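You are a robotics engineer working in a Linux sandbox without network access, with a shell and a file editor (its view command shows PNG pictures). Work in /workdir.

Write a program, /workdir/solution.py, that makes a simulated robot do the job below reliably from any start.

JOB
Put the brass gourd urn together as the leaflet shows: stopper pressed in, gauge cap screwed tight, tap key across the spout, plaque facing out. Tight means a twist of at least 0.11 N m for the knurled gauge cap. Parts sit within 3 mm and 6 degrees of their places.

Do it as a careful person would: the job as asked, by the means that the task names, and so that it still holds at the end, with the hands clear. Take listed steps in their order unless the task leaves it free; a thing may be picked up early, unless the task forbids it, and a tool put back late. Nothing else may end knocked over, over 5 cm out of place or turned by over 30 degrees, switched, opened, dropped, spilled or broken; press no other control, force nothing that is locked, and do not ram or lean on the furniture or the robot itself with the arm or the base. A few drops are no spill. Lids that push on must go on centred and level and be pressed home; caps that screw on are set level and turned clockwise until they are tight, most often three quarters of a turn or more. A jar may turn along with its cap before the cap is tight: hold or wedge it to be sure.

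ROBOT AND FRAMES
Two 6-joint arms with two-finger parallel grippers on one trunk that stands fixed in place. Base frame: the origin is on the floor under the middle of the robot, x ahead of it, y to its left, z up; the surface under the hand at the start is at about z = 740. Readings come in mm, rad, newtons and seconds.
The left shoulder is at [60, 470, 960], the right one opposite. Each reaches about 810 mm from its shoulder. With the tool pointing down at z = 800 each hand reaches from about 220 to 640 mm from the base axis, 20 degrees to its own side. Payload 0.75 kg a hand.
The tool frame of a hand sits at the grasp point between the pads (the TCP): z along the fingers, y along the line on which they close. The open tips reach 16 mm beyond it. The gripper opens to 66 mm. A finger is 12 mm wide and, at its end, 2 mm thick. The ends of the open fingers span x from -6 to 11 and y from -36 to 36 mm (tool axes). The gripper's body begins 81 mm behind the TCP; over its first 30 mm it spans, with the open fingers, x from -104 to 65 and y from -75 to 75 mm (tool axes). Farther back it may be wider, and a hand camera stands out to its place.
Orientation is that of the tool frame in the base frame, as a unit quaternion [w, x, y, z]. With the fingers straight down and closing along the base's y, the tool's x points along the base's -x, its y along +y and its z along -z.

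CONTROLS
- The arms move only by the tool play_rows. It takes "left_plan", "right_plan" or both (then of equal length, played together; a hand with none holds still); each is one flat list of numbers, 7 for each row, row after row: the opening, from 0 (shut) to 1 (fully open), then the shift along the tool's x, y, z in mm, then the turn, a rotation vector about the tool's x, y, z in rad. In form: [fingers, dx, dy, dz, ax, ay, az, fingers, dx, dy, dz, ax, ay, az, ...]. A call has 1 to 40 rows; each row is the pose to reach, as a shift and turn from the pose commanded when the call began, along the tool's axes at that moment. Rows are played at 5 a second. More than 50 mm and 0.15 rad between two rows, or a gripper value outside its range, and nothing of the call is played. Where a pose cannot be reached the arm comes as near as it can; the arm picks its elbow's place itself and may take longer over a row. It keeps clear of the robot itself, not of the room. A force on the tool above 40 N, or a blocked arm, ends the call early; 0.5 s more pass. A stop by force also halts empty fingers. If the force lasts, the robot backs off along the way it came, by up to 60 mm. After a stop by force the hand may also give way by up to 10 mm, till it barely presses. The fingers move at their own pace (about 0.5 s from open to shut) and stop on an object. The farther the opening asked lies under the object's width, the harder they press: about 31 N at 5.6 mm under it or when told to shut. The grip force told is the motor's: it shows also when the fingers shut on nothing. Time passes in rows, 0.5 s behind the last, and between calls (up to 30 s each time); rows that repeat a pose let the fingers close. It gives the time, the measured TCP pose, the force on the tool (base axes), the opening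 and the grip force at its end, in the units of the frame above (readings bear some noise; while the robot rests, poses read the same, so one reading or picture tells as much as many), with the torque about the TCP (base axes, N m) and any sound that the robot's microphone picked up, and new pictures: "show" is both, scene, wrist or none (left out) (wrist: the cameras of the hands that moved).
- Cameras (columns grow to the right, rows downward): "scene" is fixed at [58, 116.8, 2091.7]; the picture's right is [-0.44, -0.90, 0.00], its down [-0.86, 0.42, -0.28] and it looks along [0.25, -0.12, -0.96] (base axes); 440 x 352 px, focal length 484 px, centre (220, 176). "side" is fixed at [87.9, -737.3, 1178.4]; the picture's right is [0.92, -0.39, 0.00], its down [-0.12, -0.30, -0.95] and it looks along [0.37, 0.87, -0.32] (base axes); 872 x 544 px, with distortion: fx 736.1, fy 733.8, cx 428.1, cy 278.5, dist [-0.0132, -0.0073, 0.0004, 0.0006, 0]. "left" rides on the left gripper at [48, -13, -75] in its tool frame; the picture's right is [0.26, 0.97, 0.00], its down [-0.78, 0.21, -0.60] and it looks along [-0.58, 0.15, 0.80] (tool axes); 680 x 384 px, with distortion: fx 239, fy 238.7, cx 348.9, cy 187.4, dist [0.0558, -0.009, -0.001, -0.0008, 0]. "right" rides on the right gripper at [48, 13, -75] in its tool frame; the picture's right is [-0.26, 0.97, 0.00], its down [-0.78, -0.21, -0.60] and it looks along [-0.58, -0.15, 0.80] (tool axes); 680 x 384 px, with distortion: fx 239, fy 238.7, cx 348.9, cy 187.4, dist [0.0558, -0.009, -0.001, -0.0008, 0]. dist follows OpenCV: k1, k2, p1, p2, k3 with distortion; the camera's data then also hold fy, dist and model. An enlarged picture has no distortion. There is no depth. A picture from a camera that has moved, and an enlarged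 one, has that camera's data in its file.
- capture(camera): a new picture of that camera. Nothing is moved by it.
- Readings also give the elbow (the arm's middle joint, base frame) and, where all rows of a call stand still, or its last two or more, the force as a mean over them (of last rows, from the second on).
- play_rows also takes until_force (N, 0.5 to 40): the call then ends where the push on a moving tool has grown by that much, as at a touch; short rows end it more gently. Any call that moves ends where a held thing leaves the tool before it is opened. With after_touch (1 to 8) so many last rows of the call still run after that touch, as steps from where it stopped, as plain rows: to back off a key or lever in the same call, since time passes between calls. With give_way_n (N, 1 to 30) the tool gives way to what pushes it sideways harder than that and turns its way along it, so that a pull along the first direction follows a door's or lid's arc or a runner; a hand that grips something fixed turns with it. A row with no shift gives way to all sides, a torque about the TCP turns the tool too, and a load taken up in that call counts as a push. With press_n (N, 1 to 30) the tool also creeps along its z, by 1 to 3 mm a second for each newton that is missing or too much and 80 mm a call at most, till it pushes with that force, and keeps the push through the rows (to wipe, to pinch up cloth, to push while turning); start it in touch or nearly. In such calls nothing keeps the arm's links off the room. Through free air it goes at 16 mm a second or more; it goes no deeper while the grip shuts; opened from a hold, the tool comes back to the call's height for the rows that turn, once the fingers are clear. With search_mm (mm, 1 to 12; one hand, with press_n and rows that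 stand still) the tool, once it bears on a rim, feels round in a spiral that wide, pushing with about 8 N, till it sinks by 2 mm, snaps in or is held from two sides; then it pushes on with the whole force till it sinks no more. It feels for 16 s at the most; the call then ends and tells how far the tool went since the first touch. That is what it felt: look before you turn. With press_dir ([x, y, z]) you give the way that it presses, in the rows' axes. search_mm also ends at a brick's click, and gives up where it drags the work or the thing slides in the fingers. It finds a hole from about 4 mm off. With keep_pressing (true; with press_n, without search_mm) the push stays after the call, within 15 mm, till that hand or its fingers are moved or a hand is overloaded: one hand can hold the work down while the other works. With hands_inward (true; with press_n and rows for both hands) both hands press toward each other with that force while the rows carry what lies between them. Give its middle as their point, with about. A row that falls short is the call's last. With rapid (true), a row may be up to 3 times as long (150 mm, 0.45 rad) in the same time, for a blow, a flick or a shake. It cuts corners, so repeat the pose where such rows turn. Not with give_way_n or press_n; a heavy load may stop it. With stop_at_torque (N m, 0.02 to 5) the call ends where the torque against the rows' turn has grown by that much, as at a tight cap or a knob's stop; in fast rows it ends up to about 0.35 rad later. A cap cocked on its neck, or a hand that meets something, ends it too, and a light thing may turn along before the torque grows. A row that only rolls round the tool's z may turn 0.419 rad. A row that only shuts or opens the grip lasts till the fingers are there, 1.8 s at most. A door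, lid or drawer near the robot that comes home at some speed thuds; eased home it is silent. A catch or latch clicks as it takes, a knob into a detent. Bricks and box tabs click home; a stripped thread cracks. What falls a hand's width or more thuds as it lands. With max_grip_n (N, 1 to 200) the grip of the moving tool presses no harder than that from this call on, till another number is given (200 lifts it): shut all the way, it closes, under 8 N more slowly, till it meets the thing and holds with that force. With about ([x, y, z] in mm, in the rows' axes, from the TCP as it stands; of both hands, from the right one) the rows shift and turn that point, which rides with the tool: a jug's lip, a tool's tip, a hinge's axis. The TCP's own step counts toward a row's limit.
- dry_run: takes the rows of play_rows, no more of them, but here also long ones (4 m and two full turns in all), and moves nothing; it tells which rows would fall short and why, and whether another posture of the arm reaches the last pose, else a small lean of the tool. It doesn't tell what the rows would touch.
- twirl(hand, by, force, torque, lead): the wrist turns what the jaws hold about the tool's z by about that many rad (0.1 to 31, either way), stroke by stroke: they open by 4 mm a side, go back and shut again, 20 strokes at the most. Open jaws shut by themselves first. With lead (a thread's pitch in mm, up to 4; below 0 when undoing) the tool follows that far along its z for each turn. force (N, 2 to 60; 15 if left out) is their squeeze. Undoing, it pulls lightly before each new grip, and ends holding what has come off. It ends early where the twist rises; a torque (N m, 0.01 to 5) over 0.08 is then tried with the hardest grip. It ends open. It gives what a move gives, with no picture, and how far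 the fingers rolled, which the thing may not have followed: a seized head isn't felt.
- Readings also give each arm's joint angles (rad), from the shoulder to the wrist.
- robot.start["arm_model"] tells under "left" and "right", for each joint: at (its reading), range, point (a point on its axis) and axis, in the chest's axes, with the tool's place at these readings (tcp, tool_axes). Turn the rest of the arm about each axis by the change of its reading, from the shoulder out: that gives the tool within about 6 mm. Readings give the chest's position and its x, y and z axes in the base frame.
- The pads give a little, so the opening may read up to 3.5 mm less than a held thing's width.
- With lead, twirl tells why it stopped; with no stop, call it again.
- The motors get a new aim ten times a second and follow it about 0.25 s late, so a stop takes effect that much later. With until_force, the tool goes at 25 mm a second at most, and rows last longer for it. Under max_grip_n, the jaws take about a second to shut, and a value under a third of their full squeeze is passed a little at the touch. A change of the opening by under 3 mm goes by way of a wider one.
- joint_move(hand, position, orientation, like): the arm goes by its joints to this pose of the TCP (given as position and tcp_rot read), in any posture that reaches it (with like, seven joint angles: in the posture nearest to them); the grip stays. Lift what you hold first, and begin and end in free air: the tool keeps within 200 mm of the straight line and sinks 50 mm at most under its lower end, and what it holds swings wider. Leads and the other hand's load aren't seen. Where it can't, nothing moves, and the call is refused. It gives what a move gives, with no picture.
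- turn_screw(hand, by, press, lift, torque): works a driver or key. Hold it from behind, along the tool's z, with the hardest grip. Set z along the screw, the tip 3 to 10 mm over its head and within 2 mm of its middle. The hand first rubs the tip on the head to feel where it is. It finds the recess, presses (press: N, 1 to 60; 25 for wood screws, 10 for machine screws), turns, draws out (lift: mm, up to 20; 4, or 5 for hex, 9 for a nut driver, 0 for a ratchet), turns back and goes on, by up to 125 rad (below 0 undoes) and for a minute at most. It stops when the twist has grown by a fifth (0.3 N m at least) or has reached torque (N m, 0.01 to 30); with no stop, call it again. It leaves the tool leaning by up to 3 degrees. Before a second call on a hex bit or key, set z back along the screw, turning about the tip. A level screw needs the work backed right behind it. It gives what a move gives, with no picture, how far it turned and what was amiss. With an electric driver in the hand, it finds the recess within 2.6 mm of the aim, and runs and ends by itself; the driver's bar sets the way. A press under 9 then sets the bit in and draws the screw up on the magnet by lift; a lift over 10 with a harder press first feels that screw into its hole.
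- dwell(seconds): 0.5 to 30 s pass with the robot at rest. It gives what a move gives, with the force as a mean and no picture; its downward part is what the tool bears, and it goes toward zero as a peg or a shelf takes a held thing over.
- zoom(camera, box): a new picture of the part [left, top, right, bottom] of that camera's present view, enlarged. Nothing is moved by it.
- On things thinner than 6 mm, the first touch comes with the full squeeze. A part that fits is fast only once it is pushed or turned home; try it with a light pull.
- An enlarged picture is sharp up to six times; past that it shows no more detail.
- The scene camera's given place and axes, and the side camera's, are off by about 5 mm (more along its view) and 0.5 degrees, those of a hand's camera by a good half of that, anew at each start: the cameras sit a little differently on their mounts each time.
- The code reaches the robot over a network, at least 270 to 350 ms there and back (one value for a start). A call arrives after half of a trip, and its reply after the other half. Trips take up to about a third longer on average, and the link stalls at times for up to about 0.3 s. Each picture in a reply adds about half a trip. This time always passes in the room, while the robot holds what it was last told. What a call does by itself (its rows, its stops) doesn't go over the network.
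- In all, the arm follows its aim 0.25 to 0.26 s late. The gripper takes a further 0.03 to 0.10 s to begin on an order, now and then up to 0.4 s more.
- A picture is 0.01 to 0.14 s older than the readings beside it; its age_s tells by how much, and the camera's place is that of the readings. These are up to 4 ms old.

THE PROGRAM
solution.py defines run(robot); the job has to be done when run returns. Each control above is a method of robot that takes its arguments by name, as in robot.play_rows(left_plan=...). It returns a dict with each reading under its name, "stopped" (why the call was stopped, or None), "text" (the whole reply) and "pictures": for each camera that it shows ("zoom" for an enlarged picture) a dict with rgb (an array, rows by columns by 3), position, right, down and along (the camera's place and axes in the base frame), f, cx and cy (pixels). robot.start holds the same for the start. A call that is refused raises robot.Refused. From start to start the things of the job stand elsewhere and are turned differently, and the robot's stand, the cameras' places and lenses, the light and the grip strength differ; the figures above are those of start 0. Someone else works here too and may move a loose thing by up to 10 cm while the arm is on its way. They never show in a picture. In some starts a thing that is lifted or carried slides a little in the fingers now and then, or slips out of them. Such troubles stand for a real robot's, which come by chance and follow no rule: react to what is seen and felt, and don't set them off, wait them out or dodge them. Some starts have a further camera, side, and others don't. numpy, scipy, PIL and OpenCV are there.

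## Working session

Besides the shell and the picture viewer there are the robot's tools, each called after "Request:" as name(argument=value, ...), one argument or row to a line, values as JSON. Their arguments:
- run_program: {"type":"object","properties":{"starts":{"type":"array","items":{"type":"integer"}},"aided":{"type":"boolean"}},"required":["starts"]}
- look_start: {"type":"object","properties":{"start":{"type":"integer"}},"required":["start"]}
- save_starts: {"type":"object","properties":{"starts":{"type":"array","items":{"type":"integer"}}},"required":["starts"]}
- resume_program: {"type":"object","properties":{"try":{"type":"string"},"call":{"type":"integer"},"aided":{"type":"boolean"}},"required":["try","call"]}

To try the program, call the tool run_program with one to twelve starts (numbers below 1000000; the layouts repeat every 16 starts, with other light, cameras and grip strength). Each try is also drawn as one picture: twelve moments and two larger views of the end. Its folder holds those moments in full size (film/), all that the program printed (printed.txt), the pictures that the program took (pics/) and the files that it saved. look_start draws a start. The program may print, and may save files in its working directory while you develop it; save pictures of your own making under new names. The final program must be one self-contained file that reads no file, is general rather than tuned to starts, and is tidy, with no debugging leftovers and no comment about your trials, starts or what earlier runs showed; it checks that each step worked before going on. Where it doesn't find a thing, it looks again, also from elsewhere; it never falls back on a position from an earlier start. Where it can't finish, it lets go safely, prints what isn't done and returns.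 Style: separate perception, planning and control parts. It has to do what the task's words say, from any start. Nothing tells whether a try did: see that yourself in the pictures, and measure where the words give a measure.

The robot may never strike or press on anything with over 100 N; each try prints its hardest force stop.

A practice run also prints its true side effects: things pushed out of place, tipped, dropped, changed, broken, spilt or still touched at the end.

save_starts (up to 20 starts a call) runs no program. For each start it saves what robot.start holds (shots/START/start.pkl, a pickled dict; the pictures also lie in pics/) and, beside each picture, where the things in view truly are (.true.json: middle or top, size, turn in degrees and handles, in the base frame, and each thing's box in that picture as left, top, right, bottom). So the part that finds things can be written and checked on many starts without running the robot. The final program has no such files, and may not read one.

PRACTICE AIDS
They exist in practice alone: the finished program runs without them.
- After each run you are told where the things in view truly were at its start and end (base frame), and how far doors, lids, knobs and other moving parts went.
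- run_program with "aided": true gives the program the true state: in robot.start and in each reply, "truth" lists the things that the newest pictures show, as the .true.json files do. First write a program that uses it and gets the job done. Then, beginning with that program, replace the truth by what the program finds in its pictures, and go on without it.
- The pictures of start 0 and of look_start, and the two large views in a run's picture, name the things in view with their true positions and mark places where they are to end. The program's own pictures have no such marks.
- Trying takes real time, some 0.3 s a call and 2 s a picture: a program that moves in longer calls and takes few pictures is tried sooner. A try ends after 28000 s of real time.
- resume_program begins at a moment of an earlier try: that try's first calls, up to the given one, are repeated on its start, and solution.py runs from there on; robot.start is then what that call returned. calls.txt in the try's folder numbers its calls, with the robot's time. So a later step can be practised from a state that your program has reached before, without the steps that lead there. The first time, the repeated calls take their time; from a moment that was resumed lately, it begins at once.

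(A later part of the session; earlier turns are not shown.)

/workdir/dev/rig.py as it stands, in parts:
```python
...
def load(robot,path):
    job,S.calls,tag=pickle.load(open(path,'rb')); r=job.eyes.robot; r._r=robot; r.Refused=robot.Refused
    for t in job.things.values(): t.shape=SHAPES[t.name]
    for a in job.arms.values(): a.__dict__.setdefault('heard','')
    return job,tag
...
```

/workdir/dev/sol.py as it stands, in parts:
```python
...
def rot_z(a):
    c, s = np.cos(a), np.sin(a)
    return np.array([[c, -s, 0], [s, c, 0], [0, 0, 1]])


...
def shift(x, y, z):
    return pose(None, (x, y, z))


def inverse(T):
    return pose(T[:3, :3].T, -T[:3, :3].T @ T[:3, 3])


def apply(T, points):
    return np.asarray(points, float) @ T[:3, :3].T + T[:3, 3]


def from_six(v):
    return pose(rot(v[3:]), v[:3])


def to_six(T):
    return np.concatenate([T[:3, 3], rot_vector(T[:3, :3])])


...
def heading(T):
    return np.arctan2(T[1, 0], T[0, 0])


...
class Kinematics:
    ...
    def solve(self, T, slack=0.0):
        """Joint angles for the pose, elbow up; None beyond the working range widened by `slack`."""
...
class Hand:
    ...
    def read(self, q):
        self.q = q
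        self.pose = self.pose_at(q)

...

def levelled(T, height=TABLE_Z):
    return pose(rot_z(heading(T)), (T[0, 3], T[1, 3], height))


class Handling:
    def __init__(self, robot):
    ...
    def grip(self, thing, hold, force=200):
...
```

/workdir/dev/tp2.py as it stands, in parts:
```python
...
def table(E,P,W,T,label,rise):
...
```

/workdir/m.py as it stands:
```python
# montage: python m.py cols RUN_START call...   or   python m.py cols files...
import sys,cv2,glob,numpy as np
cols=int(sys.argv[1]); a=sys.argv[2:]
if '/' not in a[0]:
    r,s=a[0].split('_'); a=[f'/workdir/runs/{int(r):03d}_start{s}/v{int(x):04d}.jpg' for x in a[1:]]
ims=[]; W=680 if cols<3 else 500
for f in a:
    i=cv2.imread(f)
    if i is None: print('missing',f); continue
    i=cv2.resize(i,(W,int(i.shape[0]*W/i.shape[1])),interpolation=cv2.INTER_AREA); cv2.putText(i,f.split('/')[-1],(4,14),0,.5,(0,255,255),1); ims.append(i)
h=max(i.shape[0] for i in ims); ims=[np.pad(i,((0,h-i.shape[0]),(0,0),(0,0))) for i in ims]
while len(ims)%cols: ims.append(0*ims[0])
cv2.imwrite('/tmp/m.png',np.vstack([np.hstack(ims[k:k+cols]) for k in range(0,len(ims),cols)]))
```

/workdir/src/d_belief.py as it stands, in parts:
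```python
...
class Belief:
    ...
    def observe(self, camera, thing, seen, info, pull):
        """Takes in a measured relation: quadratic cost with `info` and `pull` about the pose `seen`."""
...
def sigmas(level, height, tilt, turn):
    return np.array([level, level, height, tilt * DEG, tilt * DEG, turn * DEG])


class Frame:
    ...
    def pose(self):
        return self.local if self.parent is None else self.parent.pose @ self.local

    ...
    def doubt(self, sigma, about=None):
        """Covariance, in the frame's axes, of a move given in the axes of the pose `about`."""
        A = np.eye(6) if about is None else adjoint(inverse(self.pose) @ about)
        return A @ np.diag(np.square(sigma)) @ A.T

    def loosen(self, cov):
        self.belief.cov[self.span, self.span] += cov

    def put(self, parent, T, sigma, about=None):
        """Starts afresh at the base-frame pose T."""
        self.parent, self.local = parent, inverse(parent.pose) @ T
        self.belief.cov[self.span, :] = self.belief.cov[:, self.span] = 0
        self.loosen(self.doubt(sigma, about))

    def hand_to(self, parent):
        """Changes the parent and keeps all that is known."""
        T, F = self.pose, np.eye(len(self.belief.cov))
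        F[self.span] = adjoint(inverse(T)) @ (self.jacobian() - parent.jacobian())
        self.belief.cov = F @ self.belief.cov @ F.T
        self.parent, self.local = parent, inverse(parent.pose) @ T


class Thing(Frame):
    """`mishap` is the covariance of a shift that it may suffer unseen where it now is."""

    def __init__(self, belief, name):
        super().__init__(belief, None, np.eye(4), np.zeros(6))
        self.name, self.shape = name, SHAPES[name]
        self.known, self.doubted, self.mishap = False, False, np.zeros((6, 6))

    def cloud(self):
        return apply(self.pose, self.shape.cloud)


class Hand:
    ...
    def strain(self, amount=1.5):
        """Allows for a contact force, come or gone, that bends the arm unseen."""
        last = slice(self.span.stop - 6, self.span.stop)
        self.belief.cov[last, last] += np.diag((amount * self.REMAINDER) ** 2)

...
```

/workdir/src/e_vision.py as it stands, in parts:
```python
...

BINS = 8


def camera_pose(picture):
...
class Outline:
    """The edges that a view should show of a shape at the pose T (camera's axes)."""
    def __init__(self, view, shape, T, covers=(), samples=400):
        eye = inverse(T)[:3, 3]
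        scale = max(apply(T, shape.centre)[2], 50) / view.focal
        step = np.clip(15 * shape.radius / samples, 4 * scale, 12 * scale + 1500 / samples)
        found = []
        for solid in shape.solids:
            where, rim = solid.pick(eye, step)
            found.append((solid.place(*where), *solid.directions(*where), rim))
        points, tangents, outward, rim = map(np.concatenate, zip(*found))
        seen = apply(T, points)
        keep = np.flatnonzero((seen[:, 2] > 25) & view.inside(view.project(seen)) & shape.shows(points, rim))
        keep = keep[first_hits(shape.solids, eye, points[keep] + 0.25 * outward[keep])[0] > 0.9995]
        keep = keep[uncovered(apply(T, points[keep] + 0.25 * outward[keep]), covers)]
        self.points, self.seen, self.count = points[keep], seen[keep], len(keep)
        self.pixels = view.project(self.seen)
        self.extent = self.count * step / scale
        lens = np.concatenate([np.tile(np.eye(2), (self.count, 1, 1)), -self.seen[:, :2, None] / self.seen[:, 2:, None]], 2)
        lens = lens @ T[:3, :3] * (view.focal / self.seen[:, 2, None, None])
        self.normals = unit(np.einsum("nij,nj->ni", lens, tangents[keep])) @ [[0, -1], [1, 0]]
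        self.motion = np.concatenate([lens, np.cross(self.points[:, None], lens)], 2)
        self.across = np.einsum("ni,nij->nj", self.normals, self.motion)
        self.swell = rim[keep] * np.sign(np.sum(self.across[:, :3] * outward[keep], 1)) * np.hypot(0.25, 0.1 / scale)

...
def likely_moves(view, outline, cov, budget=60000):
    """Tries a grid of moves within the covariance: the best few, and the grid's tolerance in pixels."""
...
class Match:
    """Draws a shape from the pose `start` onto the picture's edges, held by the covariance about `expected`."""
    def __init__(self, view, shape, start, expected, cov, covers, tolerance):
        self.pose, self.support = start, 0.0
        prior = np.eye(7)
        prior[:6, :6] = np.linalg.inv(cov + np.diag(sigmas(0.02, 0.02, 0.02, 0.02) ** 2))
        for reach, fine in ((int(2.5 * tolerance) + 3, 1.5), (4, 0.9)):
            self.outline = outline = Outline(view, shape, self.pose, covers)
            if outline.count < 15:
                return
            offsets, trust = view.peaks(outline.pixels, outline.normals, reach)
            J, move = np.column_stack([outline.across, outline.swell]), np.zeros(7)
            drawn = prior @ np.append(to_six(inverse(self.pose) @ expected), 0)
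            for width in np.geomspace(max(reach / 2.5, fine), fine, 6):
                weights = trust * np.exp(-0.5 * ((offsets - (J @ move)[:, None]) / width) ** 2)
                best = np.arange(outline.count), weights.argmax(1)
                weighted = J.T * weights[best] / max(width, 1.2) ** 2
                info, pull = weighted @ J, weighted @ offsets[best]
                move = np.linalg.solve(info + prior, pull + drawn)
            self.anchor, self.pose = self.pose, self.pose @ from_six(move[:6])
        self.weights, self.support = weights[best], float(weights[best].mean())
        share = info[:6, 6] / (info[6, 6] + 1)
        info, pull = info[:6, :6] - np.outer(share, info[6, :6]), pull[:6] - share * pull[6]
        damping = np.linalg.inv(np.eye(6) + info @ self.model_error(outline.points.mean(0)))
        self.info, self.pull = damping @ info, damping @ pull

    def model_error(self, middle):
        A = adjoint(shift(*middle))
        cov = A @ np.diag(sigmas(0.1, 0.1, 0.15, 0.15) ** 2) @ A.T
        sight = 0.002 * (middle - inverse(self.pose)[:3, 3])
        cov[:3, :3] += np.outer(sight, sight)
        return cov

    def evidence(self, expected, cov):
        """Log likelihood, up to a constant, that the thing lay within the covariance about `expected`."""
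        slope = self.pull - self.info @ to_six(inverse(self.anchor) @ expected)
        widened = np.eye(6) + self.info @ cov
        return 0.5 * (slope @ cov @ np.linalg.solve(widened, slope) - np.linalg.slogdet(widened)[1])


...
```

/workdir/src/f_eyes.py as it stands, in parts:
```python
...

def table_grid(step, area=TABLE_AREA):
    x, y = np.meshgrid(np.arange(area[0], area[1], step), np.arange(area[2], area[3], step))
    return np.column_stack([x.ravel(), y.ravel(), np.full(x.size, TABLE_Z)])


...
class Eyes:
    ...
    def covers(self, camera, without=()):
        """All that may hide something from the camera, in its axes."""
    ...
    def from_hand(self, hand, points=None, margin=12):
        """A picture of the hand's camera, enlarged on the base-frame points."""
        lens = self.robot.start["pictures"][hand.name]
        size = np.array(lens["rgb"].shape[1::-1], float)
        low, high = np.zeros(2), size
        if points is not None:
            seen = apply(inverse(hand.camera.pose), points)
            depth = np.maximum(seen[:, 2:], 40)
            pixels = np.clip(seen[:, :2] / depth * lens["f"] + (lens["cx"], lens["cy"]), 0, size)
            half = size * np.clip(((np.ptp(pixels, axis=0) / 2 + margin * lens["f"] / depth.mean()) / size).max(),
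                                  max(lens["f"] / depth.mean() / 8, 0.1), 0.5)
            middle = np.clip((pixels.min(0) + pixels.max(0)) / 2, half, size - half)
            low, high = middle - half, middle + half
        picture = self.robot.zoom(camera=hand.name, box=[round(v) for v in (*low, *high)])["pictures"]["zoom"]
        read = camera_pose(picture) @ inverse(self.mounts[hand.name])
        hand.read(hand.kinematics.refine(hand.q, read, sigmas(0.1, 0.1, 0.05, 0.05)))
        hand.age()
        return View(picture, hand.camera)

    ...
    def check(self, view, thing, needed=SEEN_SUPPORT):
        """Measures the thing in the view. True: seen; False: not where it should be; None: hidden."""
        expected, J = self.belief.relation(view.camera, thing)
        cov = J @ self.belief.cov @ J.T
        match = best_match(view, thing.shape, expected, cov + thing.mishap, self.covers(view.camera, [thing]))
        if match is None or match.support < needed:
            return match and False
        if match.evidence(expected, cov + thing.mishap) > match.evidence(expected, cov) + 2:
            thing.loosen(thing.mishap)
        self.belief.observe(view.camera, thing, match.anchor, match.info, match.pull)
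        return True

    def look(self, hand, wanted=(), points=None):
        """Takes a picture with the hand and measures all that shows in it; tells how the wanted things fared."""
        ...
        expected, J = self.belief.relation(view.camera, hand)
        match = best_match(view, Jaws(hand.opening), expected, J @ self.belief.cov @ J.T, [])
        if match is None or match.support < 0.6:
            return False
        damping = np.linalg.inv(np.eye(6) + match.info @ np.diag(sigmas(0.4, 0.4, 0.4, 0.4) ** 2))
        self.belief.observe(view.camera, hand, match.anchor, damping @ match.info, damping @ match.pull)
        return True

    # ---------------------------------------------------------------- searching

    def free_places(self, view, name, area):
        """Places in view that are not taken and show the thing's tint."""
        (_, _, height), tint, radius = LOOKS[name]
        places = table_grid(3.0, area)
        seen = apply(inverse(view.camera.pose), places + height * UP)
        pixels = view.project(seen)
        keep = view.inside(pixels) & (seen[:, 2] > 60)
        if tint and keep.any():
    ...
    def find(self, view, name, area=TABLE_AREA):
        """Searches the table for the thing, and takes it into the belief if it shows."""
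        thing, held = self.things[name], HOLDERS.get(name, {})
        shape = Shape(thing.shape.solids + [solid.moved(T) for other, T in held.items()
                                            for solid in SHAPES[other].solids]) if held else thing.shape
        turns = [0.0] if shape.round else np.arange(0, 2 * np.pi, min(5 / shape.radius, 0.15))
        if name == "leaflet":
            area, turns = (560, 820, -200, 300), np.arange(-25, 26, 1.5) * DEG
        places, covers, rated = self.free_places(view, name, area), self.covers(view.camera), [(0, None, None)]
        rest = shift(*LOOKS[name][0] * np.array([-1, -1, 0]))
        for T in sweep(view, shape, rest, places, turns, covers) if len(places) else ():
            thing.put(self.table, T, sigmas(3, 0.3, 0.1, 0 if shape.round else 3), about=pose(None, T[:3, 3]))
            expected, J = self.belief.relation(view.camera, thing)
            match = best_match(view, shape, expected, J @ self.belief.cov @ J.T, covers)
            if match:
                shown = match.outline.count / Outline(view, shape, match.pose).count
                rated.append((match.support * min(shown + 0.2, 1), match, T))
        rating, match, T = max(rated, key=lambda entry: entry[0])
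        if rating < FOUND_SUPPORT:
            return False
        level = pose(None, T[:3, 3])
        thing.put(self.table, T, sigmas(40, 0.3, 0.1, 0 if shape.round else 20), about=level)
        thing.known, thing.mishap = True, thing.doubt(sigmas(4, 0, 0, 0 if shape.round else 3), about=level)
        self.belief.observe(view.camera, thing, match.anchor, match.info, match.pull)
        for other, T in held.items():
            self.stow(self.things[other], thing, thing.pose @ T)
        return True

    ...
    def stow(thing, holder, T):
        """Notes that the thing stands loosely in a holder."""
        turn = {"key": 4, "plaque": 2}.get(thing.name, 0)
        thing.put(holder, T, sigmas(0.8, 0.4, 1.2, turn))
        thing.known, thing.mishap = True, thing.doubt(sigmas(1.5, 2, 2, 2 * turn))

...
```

```bash
cd /workdir && sed -E 's/ +/ /g; s/\[ /[/g; s/ \]/]/g; s/\.0\b//g' runs/032_start5/log.txt | cut -c1-130 | grep -v OTHER
```

```text
 715 look urn.77 dome.84 plaque.82 key.81 cap.84 dH0.6/0.3 seat[0.2 -0.2 0.4][0. -0.1] w43.2
 718 look urn.71 dome.83 plaque.81 key.82 cap.83 dH0.2/0 seat[0.2 -0.2 0.3][0.1 -0.] w43.2
 720 look urn.71 dome.78 tube.95 cap.82 dH0.4/0.1 seat[0.2 -0.1 0.3][0.2 -0.] w43.2
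 733 look urn.69 tube.77 cap.86 dH2/0.3 seat[0.1 -0.2 0.3][0.2 -0.] w43.2
 733 F 0 0 43.2 [-8 -7 -5 -5 -2 -4 -5 -2 -1 -4] cap 244 urn -87
 735 look urn.72 dome.85 tube.92 cap.86 dH0.8/0.4 seat[0.1 -0.2 0.3][0.2 -0.] w43.2
 739 back [0.6 -0.2 1.2]
 752 look urn.69 tube.77 cap.82 dH1.1/0.2 seat[0.1 -0.1 0.3][0.2 -0.] w43.2
 752 F 10 10 26.4 [-17 -10 -10 -8 -4 -3 -12 -8 -15 -9] cap 159 urn -87
 754 look urn.69 dome.86 tube.95 cap.86 dH0.7/0.3 seat[0.1 -0.1 0.3][0.2 -0.] w43.2
 756 back [0.1 0.2 1.7]
 769 look urn.69 tube.78 cap.82 dH1.1/0.3 seat[0.1 -0.1 0.3][0.2 -0.1] w43.4
 769 F 10 9.2 25.8 [-21 -18 -9 -22 -17 -9 -7 -9 -13 -4] cap 159 urn -87
 771 look urn.70 dome.87 tube.95 cap.84 dH0.8/0.3 seat[0. -0.1 0.3][0.2 -0.] w43.4
 773 back [0.7 -0.3 1.1]
 786 look urn.66 tube.81 cap.83 dH0.9/0.4 seat[0. -0. 0.3][0.2 -0.] w43.4
 786 F 10 9.4 25.9 [-25 -13 -11 -10 -19 -9 -3 -11 -11 -3] cap 159 urn -87
 788 look urn.68 dome.85 tube.93 cap.85 dH0.7/0.2 seat[0. -0. 0.3][0.2 -0.] w43.4
 792 back [0.3 -0.7 -1.7]
 805 look urn.66 tube.80 cap.84 dH0.5/0.3 seat[0. -0. 0.3][0.2 -0.] w43.3
 805 F 16 13.7 25.7 [-34 -25 -25 -11 -34 -14 -6 -6 -23 -16] cap 152 urn -87
 807 look urn.71 dome.77 tube.93 cap.80 dH0.7/0.3 seat[0. -0. 0.2][0.2 -0.] w43.3
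 810 back [0.7 0. 0.7]
 823 look urn.41 tube.25 cap.54 dH1.8/0.1 seat[3.5 -3.4 -1.7][0.8 -2.] w43.1
 824 F 22 20.9 26.3 [-24 -26 -18 -13 -17 -14 -15 -4 -4 0] cap 145 urn -93
 826 look urn.52 dome.72 cap.71 dH0.5/0.1 seat[0.7 0.4 0.6][-0. -0.5] w44.3
 833 back [-0.5 0.8 -0.7]
 846 look urn.70 tube.79 cap.83 dH0.6/0.1 seat[0.2 -0.2 0.2][0.1 -0.3] w42.5
 846 F 200 25 26.6 [-31 -26 -55 -38 -22 -39 -37 -23 -9 -35] cap 145 urn -91
 848 look urn.71 dome.69 tube.96 cap.74 dH0.3/0 seat[0.2 -0.1 0.2][-0. -0.2] w42.5
 851 back [-0.1 0.6 -1.1]
 863 look urn.74 tube.77 cap.84 dH0.6/0.1 seat[0.2 -0.2 0.1][0. -0.1] w42.5
 863 F 0 0 42.5 [-10 -9 -9 -3 -3 -4 -1 -4 -5 -2] cap 145 urn -91
 865 look urn.69 dome.65 tube.95 cap.77 dH0.4/0 seat[0.1 -0.2 0.2][0. -0.1] w42.5
 866 back [0.5 0.2 0.5]
```

```bash
cd /workdir
cat runs/032_start5/pics/$(ls runs/032_start5/pics | grep zoom.json | head -1); ls runs/032_start5/pics | head -4; python - <<'E'
import pickle,glob
d=pickle.load(open(sorted(glob.glob('/workdir/shots/*/start.pkl'))[0],'rb')); print(d.keys())
import json; print(open(sorted(glob.glob('/workdir/shots/0/pics/*scene*true.json'))[0]).read()[:900])
E
```

```text
{"position": [448.4, -123.9, 936.1], "right": [0.1125, 0.9718, 0.2075], "down": [0.3077, -0.2326, 0.9226], "along": [0.9448, -0.04, -0.3253], "f": 409.8, "cx": 345.4, "cy": 311.8, "age_s": 0.044}779_zoom.json
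779_zoom.png
782_zoom.json
782_zoom.png
dict_keys(['stopped', 'text', 't', 'left_position', 'left_tcp_rot', 'left_ft_force', 'left_moment', 'left_width', 'left_gripper_force', 'left_joint angles', 'left_elbow', 'right_position', 'right_tcp_rot', 'right_ft_force', 'right_moment', 'right_width', 'right_gripper_force', 'right_joint angles', 'right_elbow', 'chest position', 'chest axes', 'pictures', 'arm_model'])
{"time_s": 0.0, "things": [{"name": "brass gourd urn", "centre": [478.0, 39.0, 814.0], "size": [207.0, 209.0, 148.0], "yaw": 176.0, "tilt": 0, "foot_top_z": [740.0, 888.0], "box": [145, 133, 216, 195]}, {"name": "riser stem", "centre": [555.0, 247.0, 822.0], "size": [46.0, 46.0, 165.0], "yaw": 122.0, "tilt": 0, "foot_top_z": [740.0, 905.0], "box": [91, 159, 114, 185]}, {"name": "herb basket", "centre": [420.0, 219.0, 767.0], "size": [50.0, 50.0, 55.0], "yaw": 10.0, "tilt": 0, "foot_top_z": [740.0, 795.0], "box": [120, 202, 137, 219]}, {"name": "spreader disc", "centre": [318.0, 227.0, 748.0], "size": [50.0, 50.0, 17.0], "yaw": 139.0, "tilt": 0, "foot_top_z": [740.0, 757.0], "box": [136, 239, 153, 257]}, {"name": "brass dome", "centre": [481.0, -155.0, 792.0], "size": [98.0, 96.0, 104.0], "yaw": -34.0, "tilt": 0, "foot_top_z": [740.0, 844.0], "box": [224, 122, 258, 155]}, {"name": "tap ke
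```

```bash
cd /workdir && python - <<'E'
p='src/e_vision.py'; s=open(p).read()
s=s.replace('''BINS = 8
''','''BINS = 8
EDGE_ERROR, EDGE_RUN = 0.2, 20.0    # an edge may show this far off its model, alike over this length
''')
s=s.replace('''        self.extent = self.count * step / scale
''','''        self.length, self.extent = self.count * step, self.count * step / scale
        self.worth = 1 / (1 + EDGE_RUN / step * (EDGE_ERROR / scale / 1.2) ** 2)
''')
s=s.replace('''        self.pose, self.support = start, 0.0
''','''        self.pose, self.support, self.moved = start, 0.0, False
''')
s=s.replace('''        info, pull = info[:6, :6] - np.outer(share, info[6, :6]), pull[:6] - share * pull[6]
        damping = np.linalg.inv(np.eye(6) + info @ self.model_error(outline.points.mean(0)))
''','''        info, pull = info[:6, :6] - np.outer(share, info[6, :6]), pull[:6] - share * pull[6]
        damping = np.linalg.inv(np.eye(6) / outline.worth + info @ self.model_error(outline.points.mean(0)))
''')
a=s.index('    def evidence(self')
s=s[:a]+'''    def plausibility(self, expected, cov):
        """Log likelihood of such a match, if the thing lay within the covariance about `expected`."""
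        before, found = (to_six(inverse(self.anchor) @ T) for T in (expected, self.pose))
        gain = (found - before) @ (self.pull - self.info @ (found + before) / 2)
        slope, widened = self.pull - self.info @ before, np.eye(6) + self.info @ cov
        return 0.5 * (slope @ cov @ np.linalg.solve(widened, slope) - np.linalg.slogdet(widened)[1]) - gain


def best_match(view, shape, expected, cov, covers, mishap=None, odds=0.0):
    """The most credible match: within the covariance, or widened by a mishap that has these log odds.
    None if the view shows too little of the shape."""
    outline = Outline(view, shape, expected, covers)
    if outline.count < 15 or outline.extent < 90:
        return None
    cases, matches = [(cov, 0.0)] + ([] if mishap is None else [(cov + mishap, odds)]), []
    for searched, _ in cases:
        if all(match.support < 0.85 for match in matches):
            moves, tolerance = likely_moves(view, outline, searched)
            for move in moves if len(moves) else np.zeros((1, 6)):
                apart = [outline.across @ (move - to_six(inverse(expected) @ match.pose)) for match in matches]
                if all(np.sqrt(np.mean(gap ** 2)) > tolerance for gap in apart):
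                    matches.append(Match(view, shape, expected @ from_six(move), expected, searched, covers, tolerance))
    weight = min(outline.length / 6, 120)
    rated = [(weight * match.support + match.plausibility(expected, case[0]) + case[1], match, case is not cases[0])
             for match in matches if match.support > 0 for case in cases]
    if not rated:
        return matches[0]
    _, best, best.moved = max(rated, key=lambda entry: entry[0])
    return best
'''
open(p,'w').write(s)

p='src/d_belief.py'; s=open(p).read()
s=s.replace('''    """`mishap` is the covariance of a shift that it may suffer unseen where it now is."""
''','''    """`mishap` is the covariance of a shift that it may suffer unseen where it now is; `odds` are its log odds."""
''')
s=s.replace('''        self.known, self.doubted, self.mishap = False, False, np.zeros((6, 6))
''','''        self.known, self.doubted, self.mishap, self.odds = False, False, None, 0.0
''')
open(p,'w').write(s)

p='src/f_eyes.py'; s=open(p).read()
s=s.replace("max(lens[\"f\"] / depth.mean() / 8, 0.1), 0.5)","max(0.11 * lens[\"f\"] / depth.mean(), 0.1), 0.5)")
a=s.index("        cov = J @ self.belief.cov @ J.T\n        match = best_match(view, thing.shape"); b=s.index("        self.belief.observe(view.camera, thing, match.anchor, match.info, match.pull)\n        return True\n\n    def look")
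s=s[:a]+'''        match = best_match(view, thing.shape, expected, J @ self.belief.cov @ J.T, self.covers(view.camera, [thing]),
                           thing.mishap, thing.odds)
        if match is None or match.support < needed:
            return match and (False if match.outline.length > 2.5 * thing.shape.radius else None)
        if match.moved:
            thing.loosen(thing.mishap)
'''+s[b:]
s=s.replace('''    # ---------------------------------------------------------------- searching
''','''    # ---------------------------------------------------------------- handling

    @staticmethod
    def gripped(thing, hand, grip):
        """Notes that the fingers have centred the thing between them and that it now rides with the hand."""
        thing.hand_to(hand)
        thing.local[1, 3] -= apply(thing.local, (0, 0, grip.height))[1]
        pads = hand.pose @ shift(*PAD)
        thing.loosen(thing.doubt(np.array([0.8, 0.5, 0.8, 1.2 * DEG, 2 * DEG, 1.2 * DEG]), pads))
        thing.mishap = thing.doubt(np.array([3, 0.5, 3, 2.5 * DEG, 8 * DEG, 2.5 * DEG]), pads)
        thing.mishap, thing.odds = thing.mishap + thing.doubt(sigmas(0, 3, 0, 0)), -2.0
        hand.held, hand.grip, hand.load = thing, grip, PARTS[thing.name].mass if thing.name in PARTS else 0.0
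        hand.read(hand.q)
        hand.strain(1.0)

    def released(self, hand, in_urn):
        """Notes that the held thing now stands in its seat or on the table."""
        thing, urn, turn = hand.held, self.things["urn"], 0 if hand.held.shape.round else 2
        if in_urn:
            part = PARTS[thing.name]
            seat = (urn.pose @ part.seat)[:3, 3]
            T = levelled(thing.pose, seat[2] + np.clip(thing.pose[2, 3] - seat[2], 0, part.proud))
            T[:2, 3] = (T[:2, 3] + seat[:2]) / 2
            thing.put(urn, T, sigmas(0.8, 0.8, 1, turn))
            thing.mishap, thing.odds = thing.doubt(sigmas(2.5, 4, 4, 4 * turn)), -3.0
        else:
            self.stand(thing, levelled(thing.pose), 2, 2 * turn)
        self.emptied(hand)

    @staticmethod
    def emptied(hand):
        hand.held, hand.load = None, 0.0
        hand.read(hand.q)
        hand.strain()

    def stand(self, thing, T, place, turn):
        """Notes that the thing rests on the table at T, good to so many mm and degrees."""
        level = pose(None, T[:3, 3])
        thing.put(self.table, T, sigmas(place, 0.3, 0.1, turn), about=level)
        thing.known, thing.mishap = True, thing.doubt(sigmas(4, 0, 0, 3 * (turn > 0)), about=level)
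        thing.odds = -7.0 if thing.name == "urn" else -4.0

    def jostled(self, hand, turn):
        """Allows for the hand having dragged the urn, by about so many degrees."""
        urn = self.things["urn"]
        urn.loosen(urn.doubt(sigmas(0.5 * turn, 0, 0, turn)))
        hand.strain(0.7)

    # ---------------------------------------------------------------- searching
''')
a=s.index("        level = pose(None, T[:3, 3])\n        thing.put(self.table, T, sigmas(40"); b=s.index("        self.belief.observe(view.camera, thing, match.anchor, match.info, match.pull)\n        for other, T in held")
s=s[:a]+"        self.stand(thing, T, 40, 0 if shape.round else 20)\n"+s[b:]
s=s.replace("thing.put(self.table, T, sigmas(3, 0.3, 0.1, 0 if shape.round else 3), about=pose(None, T[:3, 3]))","thing.put(self.table, T, sigmas(3, 0.3, 0.1, 0 if shape.round else 3), about=pose(None, T[:3, 3]))")
s=s.replace("thing.known, thing.mishap = True, thing.doubt(sigmas(1.5, 2, 2, 2 * turn))","thing.known, thing.mishap, thing.odds = True, thing.doubt(sigmas(1.5, 2, 2, 2 * turn)), -4.0")
s=s.replace('''def table_grid(''','''def levelled(T, height=TABLE_Z):
    return pose(rot_z(heading(T)), (T[0, 3], T[1, 3], height))


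def table_grid(''')
open(p,'w').write(s)
E
grep -n "held" src/f_eyes.py | sed -n 1,30p
```

```text
146:        if points is None and hand.held is None:
180:        hand.held, hand.grip, hand.load = thing, grip, PARTS[thing.name].mass if thing.name in PARTS else 0.0
185:        """Notes that the held thing now stands in its seat or on the table."""
186:        thing, urn, turn = hand.held, self.things["urn"], 0 if hand.held.shape.round else 2
200:        hand.held, hand.load = None, 0.0
240:        thing, held = self.things[name], HOLDERS.get(name, {})
241:        shape = Shape(thing.shape.solids + [solid.moved(T) for other, T in held.items()
242:                                            for solid in SHAPES[other].solids]) if held else thing.shape
260:        for other, T in held.items():
```

```bash
cd /workdir && grep -n "plaque" runs/027_start5/log.txt | sed -E 's/ +/ /g' | cut -c1-70 | tail -22 | awk '{printf "%s %s | ", $2,$3}'; echo; ls runs/027_start5/v05*.jpg | xargs -n1 basename | tr '\n' ' '
```

```text
449 look | 455 look | 487 mount | 487 pick | 492 look | 495 look | 497 look | 497 grip | 500 look | 500 insert | 502 look | 509 look | 512 look | 514 look | 516 look | 521 look | 527 look | 529 look | 532 look | 535 look | 537 look | 540 look | 
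v0500.jpg v0502.jpg v0509.jpg v0512.jpg v0514.jpg v0516.jpg v0521.jpg v0527.jpg v0529.jpg v0532.jpg v0535.jpg v0537.jpg v0540.jpg 
```

```bash
cd /workdir && python m.py 3 runs/027_start5/pics/{492,500,502,516,540}_zoom.png runs/029_start7/pics/023_zoom.png
```

```text
missing runs/027_start5/pics/492_zoom.png
missing runs/027_start5/pics/500_zoom.png
missing runs/027_start5/pics/502_zoom.png
missing runs/027_start5/pics/516_zoom.png
missing runs/029_start7/pics/023_zoom.png[ WARN:0@0.009] global loadsave.cpp:275 findDecoder imread_('runs/027_start5/pics/492_zoom.png'): can't open/read file: check file path/integrity
[ WARN:0@0.009] global loadsave.cpp:275 findDecoder imread_('runs/027_start5/pics/500_zoom.png'): can't open/read file: check file path/integrity
[ WARN:0@0.009] global loadsave.cpp:275 findDecoder imread_('runs/027_start5/pics/502_zoom.png'): can't open/read file: check file path/integrity
[ WARN:0@0.009] global loadsave.cpp:275 findDecoder imread_('runs/027_start5/pics/516_zoom.png'): can't open/read file: check file path/integrity
[ WARN:0@0.020] global loadsave.cpp:275 findDecoder imread_('runs/029_start7/pics/023_zoom.png'): can't open/read file: check file path/integrity
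```

View /tmp/m.png

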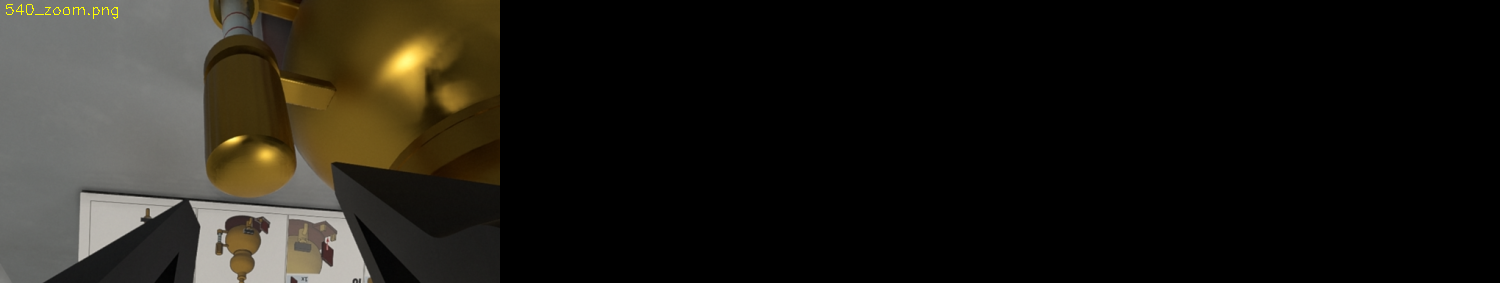

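```bash
cd /workdir && python m.py 3 27_5 492 500 502 516 540 455
```

```text
(no output)
```

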